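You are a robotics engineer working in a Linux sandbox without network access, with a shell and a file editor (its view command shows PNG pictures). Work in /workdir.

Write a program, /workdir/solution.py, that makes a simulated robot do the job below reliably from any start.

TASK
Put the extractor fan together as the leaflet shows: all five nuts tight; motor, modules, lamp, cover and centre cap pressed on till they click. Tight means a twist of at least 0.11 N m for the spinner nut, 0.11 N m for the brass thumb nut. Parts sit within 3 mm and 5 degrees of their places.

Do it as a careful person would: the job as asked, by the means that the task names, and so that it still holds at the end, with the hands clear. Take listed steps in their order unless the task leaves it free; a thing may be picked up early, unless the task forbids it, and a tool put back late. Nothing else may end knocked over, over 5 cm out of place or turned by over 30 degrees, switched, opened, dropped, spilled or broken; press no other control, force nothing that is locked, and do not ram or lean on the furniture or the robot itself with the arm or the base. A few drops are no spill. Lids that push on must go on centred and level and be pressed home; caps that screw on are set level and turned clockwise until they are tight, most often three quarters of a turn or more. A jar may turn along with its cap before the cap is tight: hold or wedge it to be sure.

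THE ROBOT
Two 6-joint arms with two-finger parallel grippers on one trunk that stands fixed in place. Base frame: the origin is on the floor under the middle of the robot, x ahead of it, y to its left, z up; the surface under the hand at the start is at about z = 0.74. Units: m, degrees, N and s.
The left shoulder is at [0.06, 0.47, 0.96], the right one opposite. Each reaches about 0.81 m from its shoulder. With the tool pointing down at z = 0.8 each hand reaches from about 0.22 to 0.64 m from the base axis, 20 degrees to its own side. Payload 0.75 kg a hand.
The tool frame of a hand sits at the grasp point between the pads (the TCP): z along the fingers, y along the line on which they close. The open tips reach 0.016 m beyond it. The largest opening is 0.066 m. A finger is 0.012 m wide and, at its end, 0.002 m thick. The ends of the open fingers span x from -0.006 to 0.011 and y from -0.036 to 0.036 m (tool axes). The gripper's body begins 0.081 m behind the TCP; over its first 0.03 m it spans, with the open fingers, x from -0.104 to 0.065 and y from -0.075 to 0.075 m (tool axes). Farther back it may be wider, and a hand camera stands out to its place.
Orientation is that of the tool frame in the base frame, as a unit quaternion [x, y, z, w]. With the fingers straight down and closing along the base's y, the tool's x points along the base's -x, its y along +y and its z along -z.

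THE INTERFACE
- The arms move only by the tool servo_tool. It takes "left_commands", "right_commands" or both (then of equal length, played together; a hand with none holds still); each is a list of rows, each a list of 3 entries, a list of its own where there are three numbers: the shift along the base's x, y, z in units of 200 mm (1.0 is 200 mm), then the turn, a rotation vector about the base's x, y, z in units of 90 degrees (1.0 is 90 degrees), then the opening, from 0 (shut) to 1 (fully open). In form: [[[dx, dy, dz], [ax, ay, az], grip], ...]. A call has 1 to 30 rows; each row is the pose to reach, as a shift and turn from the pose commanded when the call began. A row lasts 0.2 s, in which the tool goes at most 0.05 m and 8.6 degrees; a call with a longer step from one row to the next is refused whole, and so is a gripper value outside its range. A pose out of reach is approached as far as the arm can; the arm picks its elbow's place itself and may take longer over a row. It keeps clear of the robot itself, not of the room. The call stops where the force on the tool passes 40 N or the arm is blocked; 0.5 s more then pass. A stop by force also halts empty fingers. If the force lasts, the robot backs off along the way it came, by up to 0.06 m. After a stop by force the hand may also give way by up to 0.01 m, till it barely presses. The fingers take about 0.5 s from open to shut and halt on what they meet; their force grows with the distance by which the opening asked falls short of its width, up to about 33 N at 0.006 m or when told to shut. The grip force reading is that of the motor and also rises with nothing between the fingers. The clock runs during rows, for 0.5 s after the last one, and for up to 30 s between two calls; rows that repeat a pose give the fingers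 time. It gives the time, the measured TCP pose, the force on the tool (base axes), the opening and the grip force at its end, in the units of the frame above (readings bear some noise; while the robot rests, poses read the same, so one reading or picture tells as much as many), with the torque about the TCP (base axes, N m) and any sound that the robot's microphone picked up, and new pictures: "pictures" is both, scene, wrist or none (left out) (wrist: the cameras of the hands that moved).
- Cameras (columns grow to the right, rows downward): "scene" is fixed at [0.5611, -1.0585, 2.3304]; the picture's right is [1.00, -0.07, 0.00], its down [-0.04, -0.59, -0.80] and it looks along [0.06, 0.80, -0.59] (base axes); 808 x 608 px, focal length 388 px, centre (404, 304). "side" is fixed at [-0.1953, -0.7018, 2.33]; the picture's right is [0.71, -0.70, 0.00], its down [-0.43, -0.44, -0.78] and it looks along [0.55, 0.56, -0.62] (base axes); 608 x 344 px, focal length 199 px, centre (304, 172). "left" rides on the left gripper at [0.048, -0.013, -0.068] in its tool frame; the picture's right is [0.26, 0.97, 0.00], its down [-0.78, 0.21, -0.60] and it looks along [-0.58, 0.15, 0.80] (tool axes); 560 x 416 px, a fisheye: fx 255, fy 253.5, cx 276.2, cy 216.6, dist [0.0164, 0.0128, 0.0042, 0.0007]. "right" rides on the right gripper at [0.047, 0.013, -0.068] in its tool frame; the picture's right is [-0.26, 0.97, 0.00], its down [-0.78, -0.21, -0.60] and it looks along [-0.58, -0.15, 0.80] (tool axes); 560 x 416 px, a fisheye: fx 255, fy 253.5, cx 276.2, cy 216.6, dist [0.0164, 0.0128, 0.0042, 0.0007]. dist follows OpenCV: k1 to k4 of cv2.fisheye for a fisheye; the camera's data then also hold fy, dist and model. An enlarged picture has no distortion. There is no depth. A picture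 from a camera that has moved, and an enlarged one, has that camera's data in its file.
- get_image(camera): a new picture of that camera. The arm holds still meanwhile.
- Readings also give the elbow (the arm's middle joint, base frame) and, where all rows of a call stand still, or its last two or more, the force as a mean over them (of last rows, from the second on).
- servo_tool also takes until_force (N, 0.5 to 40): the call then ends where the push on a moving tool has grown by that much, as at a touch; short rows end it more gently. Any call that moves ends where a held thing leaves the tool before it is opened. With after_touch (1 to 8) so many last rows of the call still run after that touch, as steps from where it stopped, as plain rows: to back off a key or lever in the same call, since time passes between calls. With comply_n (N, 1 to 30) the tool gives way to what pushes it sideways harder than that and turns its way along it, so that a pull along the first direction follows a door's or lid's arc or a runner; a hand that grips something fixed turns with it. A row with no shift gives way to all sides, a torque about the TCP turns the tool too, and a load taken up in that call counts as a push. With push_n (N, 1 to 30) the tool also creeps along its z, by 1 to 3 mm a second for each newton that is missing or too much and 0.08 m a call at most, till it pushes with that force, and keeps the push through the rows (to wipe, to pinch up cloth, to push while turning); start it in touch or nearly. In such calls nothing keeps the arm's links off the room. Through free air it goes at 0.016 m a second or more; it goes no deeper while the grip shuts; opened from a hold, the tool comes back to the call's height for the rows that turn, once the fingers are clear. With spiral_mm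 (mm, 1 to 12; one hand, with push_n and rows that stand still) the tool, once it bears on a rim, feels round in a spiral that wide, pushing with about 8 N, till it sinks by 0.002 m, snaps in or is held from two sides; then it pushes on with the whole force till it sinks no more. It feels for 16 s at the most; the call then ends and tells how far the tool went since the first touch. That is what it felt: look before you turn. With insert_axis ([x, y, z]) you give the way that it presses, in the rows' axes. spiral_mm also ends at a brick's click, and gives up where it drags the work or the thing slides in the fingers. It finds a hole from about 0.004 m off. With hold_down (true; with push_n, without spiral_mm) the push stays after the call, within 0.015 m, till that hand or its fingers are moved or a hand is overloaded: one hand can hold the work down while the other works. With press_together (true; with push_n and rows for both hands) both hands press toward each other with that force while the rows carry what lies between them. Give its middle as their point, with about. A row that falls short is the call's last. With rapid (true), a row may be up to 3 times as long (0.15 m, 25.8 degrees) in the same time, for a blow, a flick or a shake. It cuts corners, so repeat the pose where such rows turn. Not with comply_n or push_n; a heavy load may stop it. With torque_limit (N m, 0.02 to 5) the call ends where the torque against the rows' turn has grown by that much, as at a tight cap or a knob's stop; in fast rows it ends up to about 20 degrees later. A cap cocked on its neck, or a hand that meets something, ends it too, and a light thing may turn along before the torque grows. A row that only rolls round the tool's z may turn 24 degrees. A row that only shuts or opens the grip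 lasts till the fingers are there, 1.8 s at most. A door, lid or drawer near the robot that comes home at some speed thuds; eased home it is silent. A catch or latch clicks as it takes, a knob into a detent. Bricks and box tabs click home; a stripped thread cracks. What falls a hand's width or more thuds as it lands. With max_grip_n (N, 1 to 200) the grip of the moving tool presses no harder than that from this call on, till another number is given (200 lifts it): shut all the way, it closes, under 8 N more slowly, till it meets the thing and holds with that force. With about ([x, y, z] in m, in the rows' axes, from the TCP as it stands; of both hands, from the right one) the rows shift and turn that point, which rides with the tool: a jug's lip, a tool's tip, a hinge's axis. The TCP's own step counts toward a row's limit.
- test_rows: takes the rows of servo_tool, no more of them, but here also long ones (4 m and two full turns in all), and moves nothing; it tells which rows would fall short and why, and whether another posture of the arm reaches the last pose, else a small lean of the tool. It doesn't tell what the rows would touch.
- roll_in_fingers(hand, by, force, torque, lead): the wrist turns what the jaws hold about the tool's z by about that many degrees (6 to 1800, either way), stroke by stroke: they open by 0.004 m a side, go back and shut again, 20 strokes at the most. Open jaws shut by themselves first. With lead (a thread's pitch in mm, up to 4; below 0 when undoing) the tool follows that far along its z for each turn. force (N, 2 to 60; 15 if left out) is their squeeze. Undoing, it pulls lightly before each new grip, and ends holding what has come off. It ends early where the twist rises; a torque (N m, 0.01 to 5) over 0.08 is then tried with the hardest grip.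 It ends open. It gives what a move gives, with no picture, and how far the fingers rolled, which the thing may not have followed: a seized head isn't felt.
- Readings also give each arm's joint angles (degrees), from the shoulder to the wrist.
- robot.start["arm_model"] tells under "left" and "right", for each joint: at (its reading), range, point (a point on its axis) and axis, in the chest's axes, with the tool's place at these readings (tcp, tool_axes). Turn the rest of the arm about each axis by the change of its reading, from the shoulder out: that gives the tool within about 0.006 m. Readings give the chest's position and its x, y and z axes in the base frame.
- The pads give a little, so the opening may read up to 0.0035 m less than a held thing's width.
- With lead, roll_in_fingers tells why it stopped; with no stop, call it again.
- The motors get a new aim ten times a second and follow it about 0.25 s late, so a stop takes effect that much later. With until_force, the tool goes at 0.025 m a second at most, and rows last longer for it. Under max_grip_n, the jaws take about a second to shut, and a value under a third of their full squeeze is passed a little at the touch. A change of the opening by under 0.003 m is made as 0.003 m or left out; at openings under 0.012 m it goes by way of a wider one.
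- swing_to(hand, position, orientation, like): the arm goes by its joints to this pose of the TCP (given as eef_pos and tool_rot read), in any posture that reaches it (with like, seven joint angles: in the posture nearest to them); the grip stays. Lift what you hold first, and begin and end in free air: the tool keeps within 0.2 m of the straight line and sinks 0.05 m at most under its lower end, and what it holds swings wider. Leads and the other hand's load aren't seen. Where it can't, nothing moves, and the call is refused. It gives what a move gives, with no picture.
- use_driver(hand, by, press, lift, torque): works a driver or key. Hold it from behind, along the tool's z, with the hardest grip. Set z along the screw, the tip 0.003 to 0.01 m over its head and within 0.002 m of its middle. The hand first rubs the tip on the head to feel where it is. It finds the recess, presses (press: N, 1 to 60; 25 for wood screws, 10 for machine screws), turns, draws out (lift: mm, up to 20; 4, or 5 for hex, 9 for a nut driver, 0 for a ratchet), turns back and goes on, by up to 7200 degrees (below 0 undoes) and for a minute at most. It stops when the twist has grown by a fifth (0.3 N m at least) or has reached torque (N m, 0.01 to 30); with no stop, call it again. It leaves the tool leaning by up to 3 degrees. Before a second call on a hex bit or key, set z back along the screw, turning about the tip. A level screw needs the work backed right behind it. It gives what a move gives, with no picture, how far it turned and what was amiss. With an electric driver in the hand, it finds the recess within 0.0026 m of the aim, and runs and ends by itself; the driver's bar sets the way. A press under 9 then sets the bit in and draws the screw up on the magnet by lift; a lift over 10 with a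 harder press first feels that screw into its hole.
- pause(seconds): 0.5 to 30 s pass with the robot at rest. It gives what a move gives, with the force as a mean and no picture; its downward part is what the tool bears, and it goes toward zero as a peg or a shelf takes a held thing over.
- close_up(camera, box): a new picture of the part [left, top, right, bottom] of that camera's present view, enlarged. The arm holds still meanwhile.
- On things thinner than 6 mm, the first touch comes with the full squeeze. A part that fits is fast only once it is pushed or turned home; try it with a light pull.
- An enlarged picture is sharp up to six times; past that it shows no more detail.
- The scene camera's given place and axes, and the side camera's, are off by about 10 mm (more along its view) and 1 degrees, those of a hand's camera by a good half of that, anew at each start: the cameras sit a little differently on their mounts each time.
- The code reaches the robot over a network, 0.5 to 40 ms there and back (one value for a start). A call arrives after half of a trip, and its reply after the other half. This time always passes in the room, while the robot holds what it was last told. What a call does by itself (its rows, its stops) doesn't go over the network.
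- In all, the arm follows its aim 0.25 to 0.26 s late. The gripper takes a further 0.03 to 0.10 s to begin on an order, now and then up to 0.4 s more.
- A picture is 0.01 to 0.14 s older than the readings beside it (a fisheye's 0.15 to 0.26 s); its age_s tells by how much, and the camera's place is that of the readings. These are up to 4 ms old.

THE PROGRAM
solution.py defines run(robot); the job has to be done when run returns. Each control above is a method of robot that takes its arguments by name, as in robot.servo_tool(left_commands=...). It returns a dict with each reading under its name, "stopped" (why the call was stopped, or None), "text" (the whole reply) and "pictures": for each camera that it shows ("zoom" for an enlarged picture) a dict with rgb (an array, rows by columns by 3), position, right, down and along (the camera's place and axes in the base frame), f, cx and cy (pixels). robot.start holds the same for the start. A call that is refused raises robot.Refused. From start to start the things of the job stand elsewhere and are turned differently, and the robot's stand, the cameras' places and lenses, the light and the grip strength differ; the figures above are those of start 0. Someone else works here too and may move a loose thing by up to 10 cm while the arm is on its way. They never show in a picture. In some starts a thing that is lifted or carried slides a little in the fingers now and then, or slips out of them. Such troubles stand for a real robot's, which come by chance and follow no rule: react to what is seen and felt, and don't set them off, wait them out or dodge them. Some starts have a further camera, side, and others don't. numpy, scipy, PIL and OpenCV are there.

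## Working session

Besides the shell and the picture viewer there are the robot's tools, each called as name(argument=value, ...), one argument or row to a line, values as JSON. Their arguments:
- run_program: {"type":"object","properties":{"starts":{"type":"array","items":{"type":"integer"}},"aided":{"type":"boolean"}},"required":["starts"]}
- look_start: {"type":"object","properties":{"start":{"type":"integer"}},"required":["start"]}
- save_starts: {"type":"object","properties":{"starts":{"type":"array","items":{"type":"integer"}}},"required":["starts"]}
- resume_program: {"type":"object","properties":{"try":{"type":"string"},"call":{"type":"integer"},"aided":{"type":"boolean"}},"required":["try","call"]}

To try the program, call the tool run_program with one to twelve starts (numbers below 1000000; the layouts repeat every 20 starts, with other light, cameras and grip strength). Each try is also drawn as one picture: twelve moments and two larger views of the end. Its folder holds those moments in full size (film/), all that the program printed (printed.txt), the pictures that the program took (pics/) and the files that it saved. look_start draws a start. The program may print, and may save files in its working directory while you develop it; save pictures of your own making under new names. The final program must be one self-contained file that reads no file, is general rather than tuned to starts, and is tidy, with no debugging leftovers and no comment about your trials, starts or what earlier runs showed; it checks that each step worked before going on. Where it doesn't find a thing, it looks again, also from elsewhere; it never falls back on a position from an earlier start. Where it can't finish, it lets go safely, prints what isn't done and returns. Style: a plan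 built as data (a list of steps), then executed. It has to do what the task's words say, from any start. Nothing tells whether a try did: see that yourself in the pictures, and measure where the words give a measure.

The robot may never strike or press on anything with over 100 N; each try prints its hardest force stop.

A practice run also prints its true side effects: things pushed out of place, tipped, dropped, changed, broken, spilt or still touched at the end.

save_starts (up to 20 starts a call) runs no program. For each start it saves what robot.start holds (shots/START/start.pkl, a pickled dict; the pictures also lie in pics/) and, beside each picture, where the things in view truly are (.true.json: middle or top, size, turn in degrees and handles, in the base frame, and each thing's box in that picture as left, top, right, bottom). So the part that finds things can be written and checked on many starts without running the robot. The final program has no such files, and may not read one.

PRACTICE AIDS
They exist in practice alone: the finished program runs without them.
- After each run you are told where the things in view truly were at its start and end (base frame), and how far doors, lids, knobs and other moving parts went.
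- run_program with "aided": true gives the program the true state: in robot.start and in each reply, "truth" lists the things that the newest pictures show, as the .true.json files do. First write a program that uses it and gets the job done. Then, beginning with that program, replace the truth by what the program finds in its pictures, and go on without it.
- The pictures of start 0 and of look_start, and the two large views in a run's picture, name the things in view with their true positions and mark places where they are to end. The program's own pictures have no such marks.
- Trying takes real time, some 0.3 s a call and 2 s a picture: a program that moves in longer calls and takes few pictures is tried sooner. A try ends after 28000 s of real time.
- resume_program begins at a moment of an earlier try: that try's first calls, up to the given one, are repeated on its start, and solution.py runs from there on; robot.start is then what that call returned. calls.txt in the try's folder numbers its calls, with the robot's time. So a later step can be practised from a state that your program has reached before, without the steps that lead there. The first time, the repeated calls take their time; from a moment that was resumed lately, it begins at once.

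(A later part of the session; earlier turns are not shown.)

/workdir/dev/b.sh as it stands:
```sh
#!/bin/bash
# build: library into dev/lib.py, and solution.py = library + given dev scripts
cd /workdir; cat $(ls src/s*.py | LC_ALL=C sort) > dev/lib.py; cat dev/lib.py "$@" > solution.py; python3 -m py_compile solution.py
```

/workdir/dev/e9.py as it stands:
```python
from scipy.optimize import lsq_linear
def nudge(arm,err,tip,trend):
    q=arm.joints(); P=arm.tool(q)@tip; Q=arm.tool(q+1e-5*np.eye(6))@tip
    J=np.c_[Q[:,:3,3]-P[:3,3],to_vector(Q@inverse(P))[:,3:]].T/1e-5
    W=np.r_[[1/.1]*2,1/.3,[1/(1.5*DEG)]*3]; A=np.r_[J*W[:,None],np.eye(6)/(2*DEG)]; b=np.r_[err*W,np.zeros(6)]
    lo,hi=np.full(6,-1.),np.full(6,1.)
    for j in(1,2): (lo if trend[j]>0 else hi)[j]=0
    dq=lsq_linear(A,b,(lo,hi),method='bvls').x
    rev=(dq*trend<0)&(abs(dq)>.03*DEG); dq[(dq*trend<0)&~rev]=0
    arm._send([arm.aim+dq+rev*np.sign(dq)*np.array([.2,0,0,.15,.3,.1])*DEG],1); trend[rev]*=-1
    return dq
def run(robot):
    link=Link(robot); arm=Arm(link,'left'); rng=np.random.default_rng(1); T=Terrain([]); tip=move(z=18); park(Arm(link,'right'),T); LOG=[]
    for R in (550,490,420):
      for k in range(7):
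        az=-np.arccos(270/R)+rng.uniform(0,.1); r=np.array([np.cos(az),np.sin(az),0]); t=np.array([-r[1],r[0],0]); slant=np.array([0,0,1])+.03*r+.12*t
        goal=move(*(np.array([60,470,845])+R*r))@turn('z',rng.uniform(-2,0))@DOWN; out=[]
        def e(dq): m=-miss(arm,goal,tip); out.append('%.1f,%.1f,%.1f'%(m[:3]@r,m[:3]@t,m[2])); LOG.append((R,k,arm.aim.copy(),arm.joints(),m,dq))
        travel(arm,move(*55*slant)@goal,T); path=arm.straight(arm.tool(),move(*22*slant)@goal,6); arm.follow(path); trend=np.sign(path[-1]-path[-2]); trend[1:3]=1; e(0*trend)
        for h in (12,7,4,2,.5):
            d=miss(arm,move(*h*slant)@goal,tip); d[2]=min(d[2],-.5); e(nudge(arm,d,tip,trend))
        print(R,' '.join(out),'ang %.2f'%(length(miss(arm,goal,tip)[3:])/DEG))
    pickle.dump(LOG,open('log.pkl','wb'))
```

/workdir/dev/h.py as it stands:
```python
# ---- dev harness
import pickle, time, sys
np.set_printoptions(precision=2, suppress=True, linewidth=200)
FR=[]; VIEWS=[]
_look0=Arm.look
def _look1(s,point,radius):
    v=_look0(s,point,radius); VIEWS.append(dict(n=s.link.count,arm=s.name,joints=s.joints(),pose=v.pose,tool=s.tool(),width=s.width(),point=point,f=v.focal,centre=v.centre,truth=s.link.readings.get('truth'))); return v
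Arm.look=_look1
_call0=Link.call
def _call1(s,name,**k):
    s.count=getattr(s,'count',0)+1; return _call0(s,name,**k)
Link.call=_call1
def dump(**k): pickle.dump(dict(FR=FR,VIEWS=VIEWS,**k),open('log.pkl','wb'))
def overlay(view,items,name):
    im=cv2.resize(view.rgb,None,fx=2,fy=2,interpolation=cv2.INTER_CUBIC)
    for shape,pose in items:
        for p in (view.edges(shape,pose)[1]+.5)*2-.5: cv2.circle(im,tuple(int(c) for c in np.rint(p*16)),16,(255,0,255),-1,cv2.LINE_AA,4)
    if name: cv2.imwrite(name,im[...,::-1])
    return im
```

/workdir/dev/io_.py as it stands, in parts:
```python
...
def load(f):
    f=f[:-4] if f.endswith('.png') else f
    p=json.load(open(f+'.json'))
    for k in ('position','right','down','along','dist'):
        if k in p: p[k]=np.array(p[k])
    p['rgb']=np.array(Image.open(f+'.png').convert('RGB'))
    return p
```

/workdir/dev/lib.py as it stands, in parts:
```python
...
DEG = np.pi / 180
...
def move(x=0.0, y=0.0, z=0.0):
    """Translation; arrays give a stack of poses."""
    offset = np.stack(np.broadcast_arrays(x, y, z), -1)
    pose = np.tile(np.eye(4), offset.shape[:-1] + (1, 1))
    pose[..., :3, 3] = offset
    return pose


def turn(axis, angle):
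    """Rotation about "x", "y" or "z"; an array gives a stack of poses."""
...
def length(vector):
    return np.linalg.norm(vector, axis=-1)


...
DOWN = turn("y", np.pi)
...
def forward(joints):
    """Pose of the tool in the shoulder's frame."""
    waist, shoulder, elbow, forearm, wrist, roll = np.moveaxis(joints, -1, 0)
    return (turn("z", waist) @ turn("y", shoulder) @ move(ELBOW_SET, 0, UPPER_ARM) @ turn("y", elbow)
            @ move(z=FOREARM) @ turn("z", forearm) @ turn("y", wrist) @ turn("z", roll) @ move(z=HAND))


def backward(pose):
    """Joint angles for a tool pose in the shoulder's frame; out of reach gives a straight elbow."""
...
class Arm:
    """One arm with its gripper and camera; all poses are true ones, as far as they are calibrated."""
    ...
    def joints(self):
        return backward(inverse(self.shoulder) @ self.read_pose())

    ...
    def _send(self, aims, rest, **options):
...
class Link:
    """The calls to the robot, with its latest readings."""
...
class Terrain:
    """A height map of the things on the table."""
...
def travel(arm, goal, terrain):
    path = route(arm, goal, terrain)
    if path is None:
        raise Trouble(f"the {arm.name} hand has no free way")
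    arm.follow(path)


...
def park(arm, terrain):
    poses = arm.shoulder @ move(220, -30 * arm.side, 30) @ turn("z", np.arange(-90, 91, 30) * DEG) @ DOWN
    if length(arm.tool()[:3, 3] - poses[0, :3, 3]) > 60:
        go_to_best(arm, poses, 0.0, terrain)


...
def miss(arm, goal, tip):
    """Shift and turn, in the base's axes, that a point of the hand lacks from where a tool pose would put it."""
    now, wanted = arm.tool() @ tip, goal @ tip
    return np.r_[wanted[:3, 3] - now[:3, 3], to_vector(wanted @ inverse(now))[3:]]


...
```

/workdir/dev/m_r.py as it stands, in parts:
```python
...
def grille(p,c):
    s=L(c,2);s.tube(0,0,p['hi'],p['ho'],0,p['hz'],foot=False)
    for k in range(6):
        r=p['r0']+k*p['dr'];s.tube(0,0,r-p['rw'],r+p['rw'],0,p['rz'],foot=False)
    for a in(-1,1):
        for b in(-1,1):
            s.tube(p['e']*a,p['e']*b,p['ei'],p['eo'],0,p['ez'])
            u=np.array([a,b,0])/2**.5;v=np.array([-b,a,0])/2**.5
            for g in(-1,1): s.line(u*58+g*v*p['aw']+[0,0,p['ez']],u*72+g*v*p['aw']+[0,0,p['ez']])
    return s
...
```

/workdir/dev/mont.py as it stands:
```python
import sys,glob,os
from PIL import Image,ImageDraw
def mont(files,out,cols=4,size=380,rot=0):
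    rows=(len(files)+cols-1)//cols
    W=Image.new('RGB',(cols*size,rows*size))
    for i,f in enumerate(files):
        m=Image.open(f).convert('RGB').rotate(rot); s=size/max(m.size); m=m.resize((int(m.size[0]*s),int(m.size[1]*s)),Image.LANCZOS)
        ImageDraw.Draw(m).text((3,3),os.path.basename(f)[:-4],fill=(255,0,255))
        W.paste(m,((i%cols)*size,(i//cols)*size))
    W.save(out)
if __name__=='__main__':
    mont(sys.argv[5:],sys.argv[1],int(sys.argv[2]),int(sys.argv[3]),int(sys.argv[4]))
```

```bash
cd /workdir; cat > dev/a9.py <<'E'
import sys; sys.path.insert(0,'dev')
from lib import *
import pickle
np.set_printoptions(precision=2,suppress=True,linewidth=200)
L=pickle.load(open('runs/025_start0/log.pkl','rb'))
for i,(R,k,aim,q,m,dq) in enumerate(L):
    if k<4 and R!=490:
        if dq.any(): print(R,k,'cmd',(aim-L[i-1][2])/DEG,'got',(q-L[i-1][3])/DEG,'lead',(aim-q)/DEG)
        else: print(' '*85,(aim-q)/DEG)
E
python3 dev/a9.py
```

```text
                                                                                      [-0.22  0.65 -1.4  -0.    0.35  0.07]
550 0 cmd [-0.12  0.88  0.56 -0.02 -0.45 -0.04] got [-0.15  0.82  0.99 -0.07 -0.91  0.09] lead [-0.19  0.71 -1.83  0.05  0.81 -0.07]
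550 0 cmd [-0.02  0.27  0.17  0.   -0.44 -0.13] got [-0.05  0.32 -0.18  0.07 -0.05 -0.07] lead [-0.16  0.66 -1.47 -0.02  0.42 -0.13]
550 0 cmd [-0.02  0.29  0.3  -0.02 -0.49 -0.12] got [-0.06  0.06  0.57  0.03 -0.79 -0.18] lead [-0.13  0.89 -1.75 -0.06  0.73 -0.07]
550 0 cmd [-0.    0.17  0.24 -0.02 -0.32 -0.03] got [ 0.    0.58  0.13 -0.05  0.02  0.01] lead [-0.13  0.48 -1.64 -0.03  0.38 -0.11]
550 0 cmd [-0.01  0.01  0.08  0.   -0.56 -0.05] got [ 0.03 -0.11  0.19 -0.11 -0.42  0.06] lead [-0.18  0.59 -1.75  0.07  0.24 -0.22]
                                                                                      [-0.19  0.56 -1.28 -0.   -0.04 -0.21]
550 1 cmd [-0.16  1.66  1.04 -0.08 -0.87 -0.07] got [-0.19  1.3   1.85 -0.04 -1.75 -0.19] lead [-0.16  0.92 -2.09 -0.04  0.84 -0.09]
550 1 cmd [-0.04  0.32  0.26 -0.02 -0.56  0.  ] got [-0.01  0.24  0.27 -0.   -0.51 -0.01] lead [-0.19  1.   -2.09 -0.06  0.79 -0.08]
550 1 cmd [-0.07  0.24  0.28 -0.03 -0.5  -0.01] got [-0.08  0.53 -0.31  0.03  0.04 -0.08] lead [-0.18  0.71 -1.51 -0.12  0.26 -0.01]
550 1 cmd [-0.02  0.02  0.4  -0.04 -0.45  0.  ] got [-0.02 -0.05  0.49  0.03 -0.6  -0.14] lead [-0.18  0.78 -1.61 -0.19  0.4   0.13]
550 1 cmd [-0.04  0.    0.33 -0.04 -0.37  0.18] got [ 0.04  0.13  0.2  -0.26 -0.31  0.45] lead [-0.26  0.65 -1.49  0.02  0.34 -0.14]
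                                                                                      [-0.23 -0.27 -0.73  0.06 -0.11 -0.11]
550 2 cmd [-0.12  1.35  0.68 -0.2  -0.7  -0.03] got [-0.2   0.35  1.41  0.01 -1.25 -0.21] lead [-0.15  0.73 -1.46 -0.15  0.43  0.07]
550 2 cmd [ 0.    1.02  0.22 -0.02 -0.72  0.15] got [-0.02  0.85  0.43 -0.1  -0.82  0.  ] lead [-0.13  0.89 -1.68 -0.07  0.54  0.22]
550 2 cmd [ 0.    0.31  0.11  0.19 -0.4   0.04] got [-0.02  0.65  0.21  0.01 -0.09  0.3 ] lead [-0.11  0.55 -1.78  0.11  0.23 -0.04]
550 2 cmd [ 0.    0.05  0.    0.   -0.67 -0.25] got [-0.04  0.2   0.05  0.16 -0.31 -0.08] lead [-0.06  0.39 -1.83 -0.05 -0.14 -0.21]
550 2 cmd [ 0.    0.04  0.01 -0.26 -0.56 -0.13] got [ 0.05  0.04 -0.05 -0.28 -1.02 -0.29] lead [-0.11  0.39 -1.77 -0.02  0.32 -0.04]
                                                                                      [-0.19  0.27 -1.13 -0.01  0.08 -0.2 ]
550 3 cmd [-0.12  1.75  0.54 -0.3  -0.86 -0.24] got [-0.06  1.15  1.28 -0.3  -1.68  0.01] lead [-0.25  0.87 -1.87  0.    0.91 -0.45]
550 3 cmd [-0.08  0.66  0.13  0.19 -0.4  -0.24] got [-0.14  0.78  0.14  0.11 -0.26 -0.58] lead [-0.19  0.74 -1.87  0.09  0.76 -0.11]
550 3 cmd [-0.02  0.17  0.04  0.05 -0.35  0.16] got [ 0.01  0.35  0.11 -0.02 -0.1   0.01] lead [-0.21  0.56 -1.94  0.16  0.51  0.04]
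550 3 cmd [-0.04  0.05  0.    0.06 -0.48  0.05] got [-0.1   0.1  -0.18  0.09 -0.14  0.13] lead [-0.16  0.51 -1.76  0.14  0.17 -0.04]
550 3 cmd [ 0.    0.06  0.14  0.   -0.34 -0.16] got [ 0.    0.11  0.02  0.   -0.12  0.  ] lead [-0.16  0.46 -1.64  0.14 -0.06 -0.21]
                                                                                      [-0.12  0.48 -0.46  0.12 -0.41 -0.13]
420 0 cmd [-0.18  1.85  0.38 -0.3  -1.13  0.  ] got [-0.13  1.63  0.68 -0.31 -1.59 -0.08] lead [-0.18  0.69 -0.76  0.13  0.05 -0.06]
420 0 cmd [-0.1   0.64  0.13  0.22 -0.56  0.17] got [-0.01  0.63  0.02 -0.01 -0.32  0.22] lead [-0.26  0.7  -0.64  0.36 -0.19 -0.11]
420 0 cmd [-0.1   0.38  0.19  0.02 -0.55 -0.16] got [-0.02  0.55  0.03  0.09 -0.5  -0.07] lead [-0.34  0.53 -0.48  0.29 -0.24 -0.2 ]
420 0 cmd [-0.13  0.03  0.27 -0.19 -0.36 -0.06] got [-0.19  0.04  0.35  0.09 -0.3  -0.01] lead [-0.28  0.52 -0.57  0.   -0.3  -0.25]
420 0 cmd [ 0.    0.1   0.09 -0.08 -0.41 -0.1 ] got [-0.05  0.15  0.04 -0.   -0.19 -0.05] lead [-0.23  0.47 -0.52 -0.08 -0.52 -0.31]
                                                                                      [-0.3   0.52 -0.63  0.07 -0.07 -0.07]
420 1 cmd [-0.21  1.77  0.57 -0.23 -1.09 -0.19] got [-0.12  2.01  0.23 -0.15 -0.85 -0.04] lead [-0.4   0.28 -0.29 -0.01 -0.32 -0.23]
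420 1 cmd [-0.15  0.39  0.43  0.   -0.79 -0.18] got [-0.05  0.24  0.52 -0.   -0.76  0.11] lead [-0.49  0.43 -0.38 -0.01 -0.35 -0.52]
420 1 cmd [-0.13  0.35  0.25 -0.02 -0.72 -0.26] got [-0.33  0.52 -0.03  0.   -0.38 -0.33] lead [-0.3   0.26 -0.1  -0.04 -0.69 -0.46]
420 1 cmd [ 0.32  0.06  0.35  0.23 -0.59 -0.14] got [ 0.1  -0.07  0.69 -0.04 -1.08 -0.04] lead [-0.08  0.4  -0.45  0.23 -0.2  -0.56]
420 1 cmd [ 0.01  0.07  0.12  0.09 -0.28 -0.11] got [ 0.04  0.08  0.08  0.01 -0.04 -0.12] lead [-0.12  0.39 -0.41  0.31 -0.44 -0.54]
                                                                                      [-0.13  0.44 -0.32 -0.29 -0.55 -0.07]
420 2 cmd [-0.07  1.99  0.43 -0.13 -1.22  0.  ] got [-0.01  1.83  0.87 -0.33 -1.65  0.02] lead [-0.19  0.6  -0.76 -0.08 -0.12 -0.09]
420 2 cmd [-0.09  0.58  0.01  0.21 -0.63  0.14] got [-0.01  0.65 -0.05  0.   -0.61  0.24] lead [-0.27  0.53 -0.71  0.13 -0.15 -0.19]
420 2 cmd [-0.1   0.25  0.19  0.   -0.43 -0.2 ] got [-0.05  0.26  0.16 -0.   -0.42 -0.05] lead [-0.32  0.53 -0.68  0.13 -0.16 -0.35]
420 2 cmd [-0.09  0.18  0.18  0.   -0.37 -0.1 ] got [-0.15  0.22  0.11  0.04 -0.17 -0.17] lead [-0.26  0.49 -0.61  0.1  -0.36 -0.27]
420 2 cmd [ 0.    0.12  0.13  0.03 -0.41 -0.04] got [-0.03  0.1   0.11 -0.08 -0.53  0.01] lead [-0.22  0.51 -0.59  0.2  -0.25 -0.32]
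                                                                                      [-0.15  0.66 -0.63 -0.24 -0.35 -0.18]
420 3 cmd [-0.14  1.96  0.42 -0.02 -1.22 -0.04] got [-0.01  1.71  0.87 -0.32 -1.74  0.05] lead [-0.29  0.9  -1.08  0.07  0.17 -0.27]
420 3 cmd [-0.15  0.64  0.05  0.31 -0.59 -0.03] got [-0.2   0.61  0.16  0.2  -0.62 -0.3 ] lead [-0.24  0.93 -1.19  0.18  0.2   0.  ]
420 3 cmd [-0.07  0.32  0.07  0.1  -0.45  0.14] got [-0.07  0.42 -0.    0.19 -0.43  0.17] lead [-0.23  0.83 -1.11  0.09  0.18 -0.03]
420 3 cmd [-0.03  0.11  0.18 -0.22 -0.31 -0.2 ] got [-0.04  0.13  0.1  -0.19 -0.22  0.07] lead [-0.23  0.81 -1.03  0.07  0.1  -0.3 ]
420 3 cmd [ 0.    0.13  0.17  0.2  -0.33 -0.11] got [-0.08  0.24 -0.04  0.19 -0.21 -0.19] lead [-0.14  0.7  -0.83  0.07 -0.02 -0.22]
```

```bash
cd /workdir; python3 - <<'E'
s=open('dev/e9.py').read()
s=s.replace("def nudge(arm,err,tip,trend):","def nudge(arm,err,tip,trend,mode):")
s=s.replace("    arm._send([arm.aim+dq+rev*np.sign(dq)*np.array([.2,0,0,.15,.3,.1])*DEG],1); trend[rev]*=-1",
"""    a=arm.aim+dq+rev*np.sign(dq)*np.array([.2,0,0,.1,.1,.1])*DEG; trend[rev]*=-1
    if mode==0: arm._send(list(np.linspace(arm.aim,a,7)[1:]),0)
    if mode==1: arm._send([a+np.r_[s*.07*DEG,0,0,0,0,0] for s in(0,1,-1,1,-1,0)],0)
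    if mode==2: arm._send([a+np.r_[0,0,0,0,0,s*1.5*DEG] for s in(1,-1,1,-1,0)],0)""")
s=s.replace("for R in (550,490,420):","for R,mode in ((550,0),(550,1),(550,2)):").replace("nudge(arm,d,tip,trend))","nudge(arm,d,tip,trend,mode))").replace("range(7)","range(6)")
open('dev/e9.py','w').write(s)
E
dev/b.sh dev/h.py dev/e9.py
```

```text
(no output)
```

run_program(
  starts=[0],
  aided=true,
)

```text
start 0: the program ran to its end; ended at 228 s after 127 calls; force stops 0; side effects: none; picture: runs/026_start0/film.png
truly, at the start (base frame, m): fan housing middle [0.442, -0.027, 0.779], turned -2.0 degrees; impeller middle [0.349, 0.444, 0.761], turned 164.0 degrees; fan grille middle [0.486, 0.338, 0.761], turned 177.0 degrees; fan motor middle [0.321, 0.216, 0.78], turned -125.0 degrees; spinner nut middle [0.534, 0.189, 0.758], turned 126.0 degrees; timer module middle [0.4, -0.192, 0.764], turned 178.0 degrees; humidity sensor middle [0.322, -0.421, 0.764], turned -19.0 degrees; pilot lamp middle [0.528, -0.367, 0.761], turned 161.0 degrees; terminal cover middle [0.381, -0.351, 0.767], turned -99.0 degrees; brass thumb nut middle [0.354, 0.291, 0.755], turned 48.0 degrees; brass thumb nut middle [0.468, 0.169, 0.75], turned 173.0 degrees; brass thumb nut middle [0.531, -0.23, 0.755], turned 30.0 degrees; brass thumb nut middle [0.577, -0.34, 0.755], turned -90.0 degrees; brass centre cap middle [0.303, -0.175, 0.752], turned 33.0 degrees; fan fittings board middle [0.433, -0.327, 0.744], turned -93.0 degrees; fan parts board middle [0.435, 0.319, 0.744], turned -93.0 degrees
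truly, at the end (base frame, m): fan housing middle [0.442, -0.027, 0.779], turned -2.0 degrees; impeller middle [0.349, 0.444, 0.761], turned 164.0 degrees; fan grille middle [0.486, 0.338, 0.761], turned 177.0 degrees; fan motor middle [0.321, 0.216, 0.78], turned -125.0 degrees; spinner nut middle [0.534, 0.189, 0.758], turned 126.0 degrees; timer module middle [0.4, -0.192, 0.764], turned 178.0 degrees; humidity sensor middle [0.322, -0.421, 0.764], turned -19.0 degrees; pilot lamp middle [0.528, -0.367, 0.761], turned 161.0 degrees; terminal cover middle [0.381, -0.351, 0.767], turned -99.0 degrees; brass thumb nut middle [0.354, 0.291, 0.755], turned 48.0 degrees; brass thumb nut middle [0.468, 0.169, 0.75], turned 173.0 degrees; brass thumb nut middle [0.531, -0.23, 0.755], turned 30.0 degrees; brass thumb nut middle [0.577, -0.34, 0.755], turned -90.0 degrees; brass centre cap middle [0.303, -0.175, 0.752], turned 33.0 degrees; fan fittings board middle [0.433, -0.327, 0.744], turned -93.0 degrees; fan parts board middle [0.435, 0.319, 0.744], turned -93.0 degrees
550 -0.8,2.6,18.2 -1.7,1.2,10.2 1.3,0.8,9.0 2.6,0.3,5.2 -1.2,-0.2,0.3 -0.2,0.2,-1.2 ang 0.64
550 4.5,2.7,30.7 1.3,1.6,16.7 -1.3,0.0,4.4 -1.5,0.0,2.4 0.2,0.8,1.3 1.3,0.8,1.2 ang 0.57
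550 3.8,3.4,30.2 -1.2,0.9,14.5 -1.7,0.5,5.0 1.4,0.3,1.7 -0.4,-0.4,1.3 0.8,0.1,0.7 ang 0.52
550 2.5,2.3,29.0 -1.5,1.8,12.5 -0.5,0.9,6.1 1.0,0.2,5.8 1.8,-0.1,3.0 -0.6,-0.6,-1.8 ang 0.47
550 3.3,3.9,33.8 -0.6,0.4,12.1 -0.6,-0.0,7.5 0.3,0.3,2.7 0.7,0.2,1.6 0.3,0.3,0.7 ang 0.81
550 1.3,2.2,28.2 0.1,1.3,15.2 1.3,0.9,6.7 0.6,0.6,4.7 -0.0,0.0,2.5 -1.1,0.1,-1.1 ang 0.62
550 0.5,2.9,26.1 0.2,2.2,18.0 1.0,0.3,6.4 -0.4,-0.1,1.9 -0.1,1.1,1.2 -0.4,-0.4,0.4 ang 0.62
550 2.5,3.7,29.7 -1.6,1.2,11.1 1.1,0.8,5.9 -0.8,0.3,1.9 -0.8,0.2,2.0 0.2,-0.4,2.4 ang 0.49
550 1.4,3.4,25.8 -1.2,1.3,15.0 1.5,1.2,7.7 0.1,0.4,5.6 0.5,-0.4,3.2 -0.0,0.2,0.4 ang 0.40
550 4.4,3.2,31.2 -0.4,2.0,11.0 -0.6,-0.3,6.0 -1.2,1.0,3.0 0.7,0.7,2.1 0.8,-0.9,0.4 ang 0.49
550 0.8,3.2,24.0 0.9,1.0,21.6 2.2,0.9,17.2 1.8,0.0,5.7 -0.1,-0.0,0.3 -0.9,-0.1,-1.4 ang 0.50
550 3.4,1.4,35.0 -1.2,1.8,8.7 -0.1,1.0,8.0 0.6,0.4,5.6 -0.6,0.6,0.6 -1.2,-0.4,-1.3 ang 0.74
550 0.0,3.4,18.0 0.6,0.8,18.0 2.0,0.5,12.5 0.7,0.8,5.5 0.3,0.3,1.8 -0.9,-0.1,-0.3 ang 0.81
550 3.3,1.8,31.0 -0.5,0.7,11.4 0.0,0.9,5.4 -0.1,1.0,5.0 0.6,0.2,2.0 -0.4,0.4,-0.3 ang 0.76
550 2.2,2.8,24.0 2.5,0.6,22.9 1.3,1.0,16.6 0.2,0.9,3.2 -0.0,0.1,2.9 -1.9,-0.7,-1.4 ang 0.93
550 3.6,2.4,33.6 -0.5,1.0,10.7 -1.7,0.4,4.9 -0.7,0.3,3.1 0.6,0.6,2.6 0.9,-0.4,1.4 ang 0.38
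550 1.6,3.8,26.4 -0.5,0.3,16.7 -1.4,1.0,5.1 0.6,0.1,4.5 0.3,0.1,2.7 1.2,0.6,1.0 ang 0.24
550 3.6,2.1,35.4 -2.6,0.1,8.5 -0.7,1.6,5.1 1.2,0.2,5.0 0.5,0.6,3.1 1.4,-0.2,2.3 ang 0.20
```

```bash
cd /workdir; cat > dev/e9.py <<'E'
def run(robot):
    link=Link(robot); arm=Arm(link,'left'); rng=np.random.default_rng(1); T=Terrain([]); tip=move(z=18); park(Arm(link,'right'),T); LOG=[]
    def raw(d): arm._send([backward(move(*d)@forward(arm.aim))],1)
    for R,lim in ((550,.2),(550,.5),(480,.5)):
      for k in range(6):
        az=-np.arccos(270/R)+rng.uniform(0,.1); r=np.array([np.cos(az),np.sin(az),0]); t=np.array([-r[1],r[0],0]); slant=np.array([0,0,1])+.1*t
        goal=move(*(np.array([60,470,845])+R*r))@turn('z',rng.uniform(-2,0))@DOWN; out=[]
        def e(): m=-miss(arm,goal,tip); out.append('%.1f,%.1f,%.1f'%(m[:3]@r,m[:3]@t,m[2])); LOG.append((R,k,arm.aim.copy(),arm.joints(),m))
        travel(arm,move(*55*slant)@goal,T); raw(miss(arm,move(*30*slant)@goal,tip)[:3]); e()
        for h in (19,12,7,4,2,.5):
            d=miss(arm,move(*h*slant)@goal,tip)[:3]; d[2]=min(d[2],-1); d+=r*(np.clip(d@r,lim*d[2],-lim*d[2])-d@r); raw(d); e()
        print(R,' '.join(out),'ang %.2f'%(length(miss(arm,goal,tip)[3:])/DEG))
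    pickle.dump(LOG,open('log.pkl','wb'))
E
dev/b.sh dev/h.py dev/e9.py
```

```text
(no output)
```

run_program(
  starts=[0],
  aided=true,
)

```text
start 0: the program ran to its end; ended at 159 s after 145 calls; force stops 0; side effects: none; picture: runs/027_start0/film.png
truly, at the start (base frame, m): fan housing middle [0.442, -0.027, 0.779], turned -2.0 degrees; impeller middle [0.349, 0.444, 0.761], turned 164.0 degrees; fan grille middle [0.486, 0.338, 0.761], turned 177.0 degrees; fan motor middle [0.321, 0.216, 0.78], turned -125.0 degrees; spinner nut middle [0.534, 0.189, 0.758], turned 126.0 degrees; timer module middle [0.4, -0.192, 0.764], turned 178.0 degrees; humidity sensor middle [0.322, -0.421, 0.764], turned -19.0 degrees; pilot lamp middle [0.528, -0.367, 0.761], turned 161.0 degrees; terminal cover middle [0.381, -0.351, 0.767], turned -99.0 degrees; brass thumb nut middle [0.354, 0.291, 0.755], turned 48.0 degrees; brass thumb nut middle [0.468, 0.169, 0.75], turned 173.0 degrees; brass thumb nut middle [0.531, -0.23, 0.755], turned 30.0 degrees; brass thumb nut middle [0.577, -0.34, 0.755], turned -90.0 degrees; brass centre cap middle [0.303, -0.175, 0.752], turned 33.0 degrees; fan fittings board middle [0.433, -0.327, 0.744], turned -93.0 degrees; fan parts board middle [0.435, 0.319, 0.744], turned -93.0 degrees
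truly, at the end (base frame, m): fan housing middle [0.442, -0.027, 0.779], turned -2.0 degrees; impeller middle [0.349, 0.444, 0.761], turned 164.0 degrees; fan grille middle [0.486, 0.338, 0.761], turned 177.0 degrees; fan motor middle [0.321, 0.216, 0.78], turned -125.0 degrees; spinner nut middle [0.534, 0.189, 0.758], turned 126.0 degrees; timer module middle [0.4, -0.192, 0.764], turned 178.0 degrees; humidity sensor middle [0.322, -0.421, 0.764], turned -19.0 degrees; pilot lamp middle [0.528, -0.367, 0.761], turned 161.0 degrees; terminal cover middle [0.381, -0.351, 0.767], turned -99.0 degrees; brass thumb nut middle [0.354, 0.291, 0.755], turned 48.0 degrees; brass thumb nut middle [0.468, 0.169, 0.75], turned 173.0 degrees; brass thumb nut middle [0.531, -0.23, 0.755], turned 30.0 degrees; brass thumb nut middle [0.577, -0.34, 0.755], turned -90.0 degrees; brass centre cap middle [0.303, -0.175, 0.752], turned 33.0 degrees; fan parts board middle [0.435, 0.319, 0.744], turned -93.0 degrees; fan fittings board middle [0.433, -0.327, 0.744], turned -93.0 degrees
550 2.8,6.3,32.9 1.4,2.3,19.6 -1.0,0.7,10.6 -0.6,0.5,8.2 -0.2,0.4,3.9 -0.4,0.0,2.2 -0.5,0.1,-0.4 ang 0.58
550 0.4,2.7,42.4 7.0,2.7,33.9 2.2,1.8,11.4 1.5,0.6,7.8 0.0,0.8,3.4 0.5,-0.0,2.9 0.1,-0.8,0.8 ang 1.50
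550 1.5,5.9,36.8 0.0,1.2,22.7 1.1,0.8,17.1 1.7,0.2,11.4 0.7,-0.1,5.6 -1.2,0.2,0.9 -1.2,0.2,0.6 ang 2.31
550 3.9,5.7,43.4 1.4,1.9,22.2 -1.0,1.2,12.2 0.6,0.8,11.8 0.8,0.4,7.4 -0.8,-0.0,2.1 -0.7,0.1,0.5 ang 2.54
550 2.8,3.5,40.0 -2.4,2.3,18.2 -0.9,1.2,18.0 2.8,0.6,16.0 1.4,0.6,6.3 0.3,-0.5,2.5 1.0,-0.4,1.7 ang 3.01
550 1.9,5.1,37.2 0.3,1.2,19.4 0.3,1.2,12.9 -0.3,0.5,6.2 -0.0,0.3,4.3 0.0,0.3,2.1 0.3,0.4,0.4 ang 0.78
550 1.3,4.0,37.7 0.3,0.9,23.6 0.5,1.0,17.8 0.6,1.1,10.8 0.8,0.7,6.7 0.4,-0.0,3.0 -0.3,-0.1,1.1 ang 2.77
550 2.2,5.0,34.0 -0.7,3.1,18.0 -0.2,1.1,13.6 0.4,0.9,6.9 0.7,0.7,4.1 -0.7,-0.1,0.8 -1.3,-0.2,-0.3 ang 0.49
550 2.3,2.3,40.3 -0.6,1.9,20.7 1.9,1.8,19.4 -1.1,0.6,7.2 -0.3,0.2,6.9 1.3,-1.0,4.1 0.3,-1.1,0.3 ang 2.26
550 3.5,3.7,46.4 1.1,2.7,23.8 1.2,2.3,15.7 0.7,0.6,7.1 -0.7,0.1,2.2 -0.8,-0.3,1.3 -1.1,-0.3,-1.0 ang 2.51
550 0.8,5.2,33.8 0.9,1.9,24.4 0.2,1.1,16.2 -0.1,0.6,8.8 0.6,0.5,5.7 0.1,-0.4,1.9 0.0,-0.4,0.3 ang 2.29
550 2.5,2.6,44.6 3.4,2.2,27.0 0.2,1.4,12.0 0.3,0.6,8.4 -0.1,0.5,5.5 -0.7,-0.1,2.6 -1.1,-0.1,-0.4 ang 1.84
480 -0.4,5.4,39.8 1.6,3.3,27.3 1.4,1.7,11.4 0.9,0.3,6.8 -1.4,-0.1,3.5 -1.7,-0.1,1.9 -2.2,0.1,-0.8 ang 1.96
480 6.0,3.2,48.4 0.7,1.0,22.4 0.6,1.3,11.7 -0.9,1.1,6.9 -0.9,0.4,3.3 -1.0,0.5,1.5 -1.4,-0.1,0.0 ang 1.91
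480 4.9,3.5,44.4 0.3,2.0,25.8 0.2,1.5,14.5 0.2,0.9,5.6 0.0,-0.1,4.1 0.3,-0.3,3.2 -0.1,-0.3,0.0 ang 2.95
480 2.9,5.0,45.3 0.8,1.1,26.8 -0.0,1.0,12.0 -0.9,1.3,5.8 -1.1,1.1,2.9 -1.6,0.4,1.6 -1.9,-0.2,-0.5 ang 1.85
480 5.1,3.7,48.4 0.7,2.9,22.5 0.0,1.8,12.3 0.2,0.5,6.9 -0.1,-0.2,3.7 -0.4,-0.2,2.1 -0.5,-0.2,0.1 ang 2.87
480 5.3,4.6,47.9 0.8,2.9,22.4 -0.1,0.7,13.2 -0.0,0.7,6.5 0.1,0.8,4.5 -0.6,0.6,1.4 -1.1,-0.0,-0.3 ang 2.20
```

```bash
cd /workdir; rm -f pics/a.png; python3 dev/mont.py pics/a.png 3 520 0 runs/022_start0/{look_nut1,look_nut2,hover_nut,check_motor,hover_impeller,check_impeller}.png
```

```text
(no output)
```

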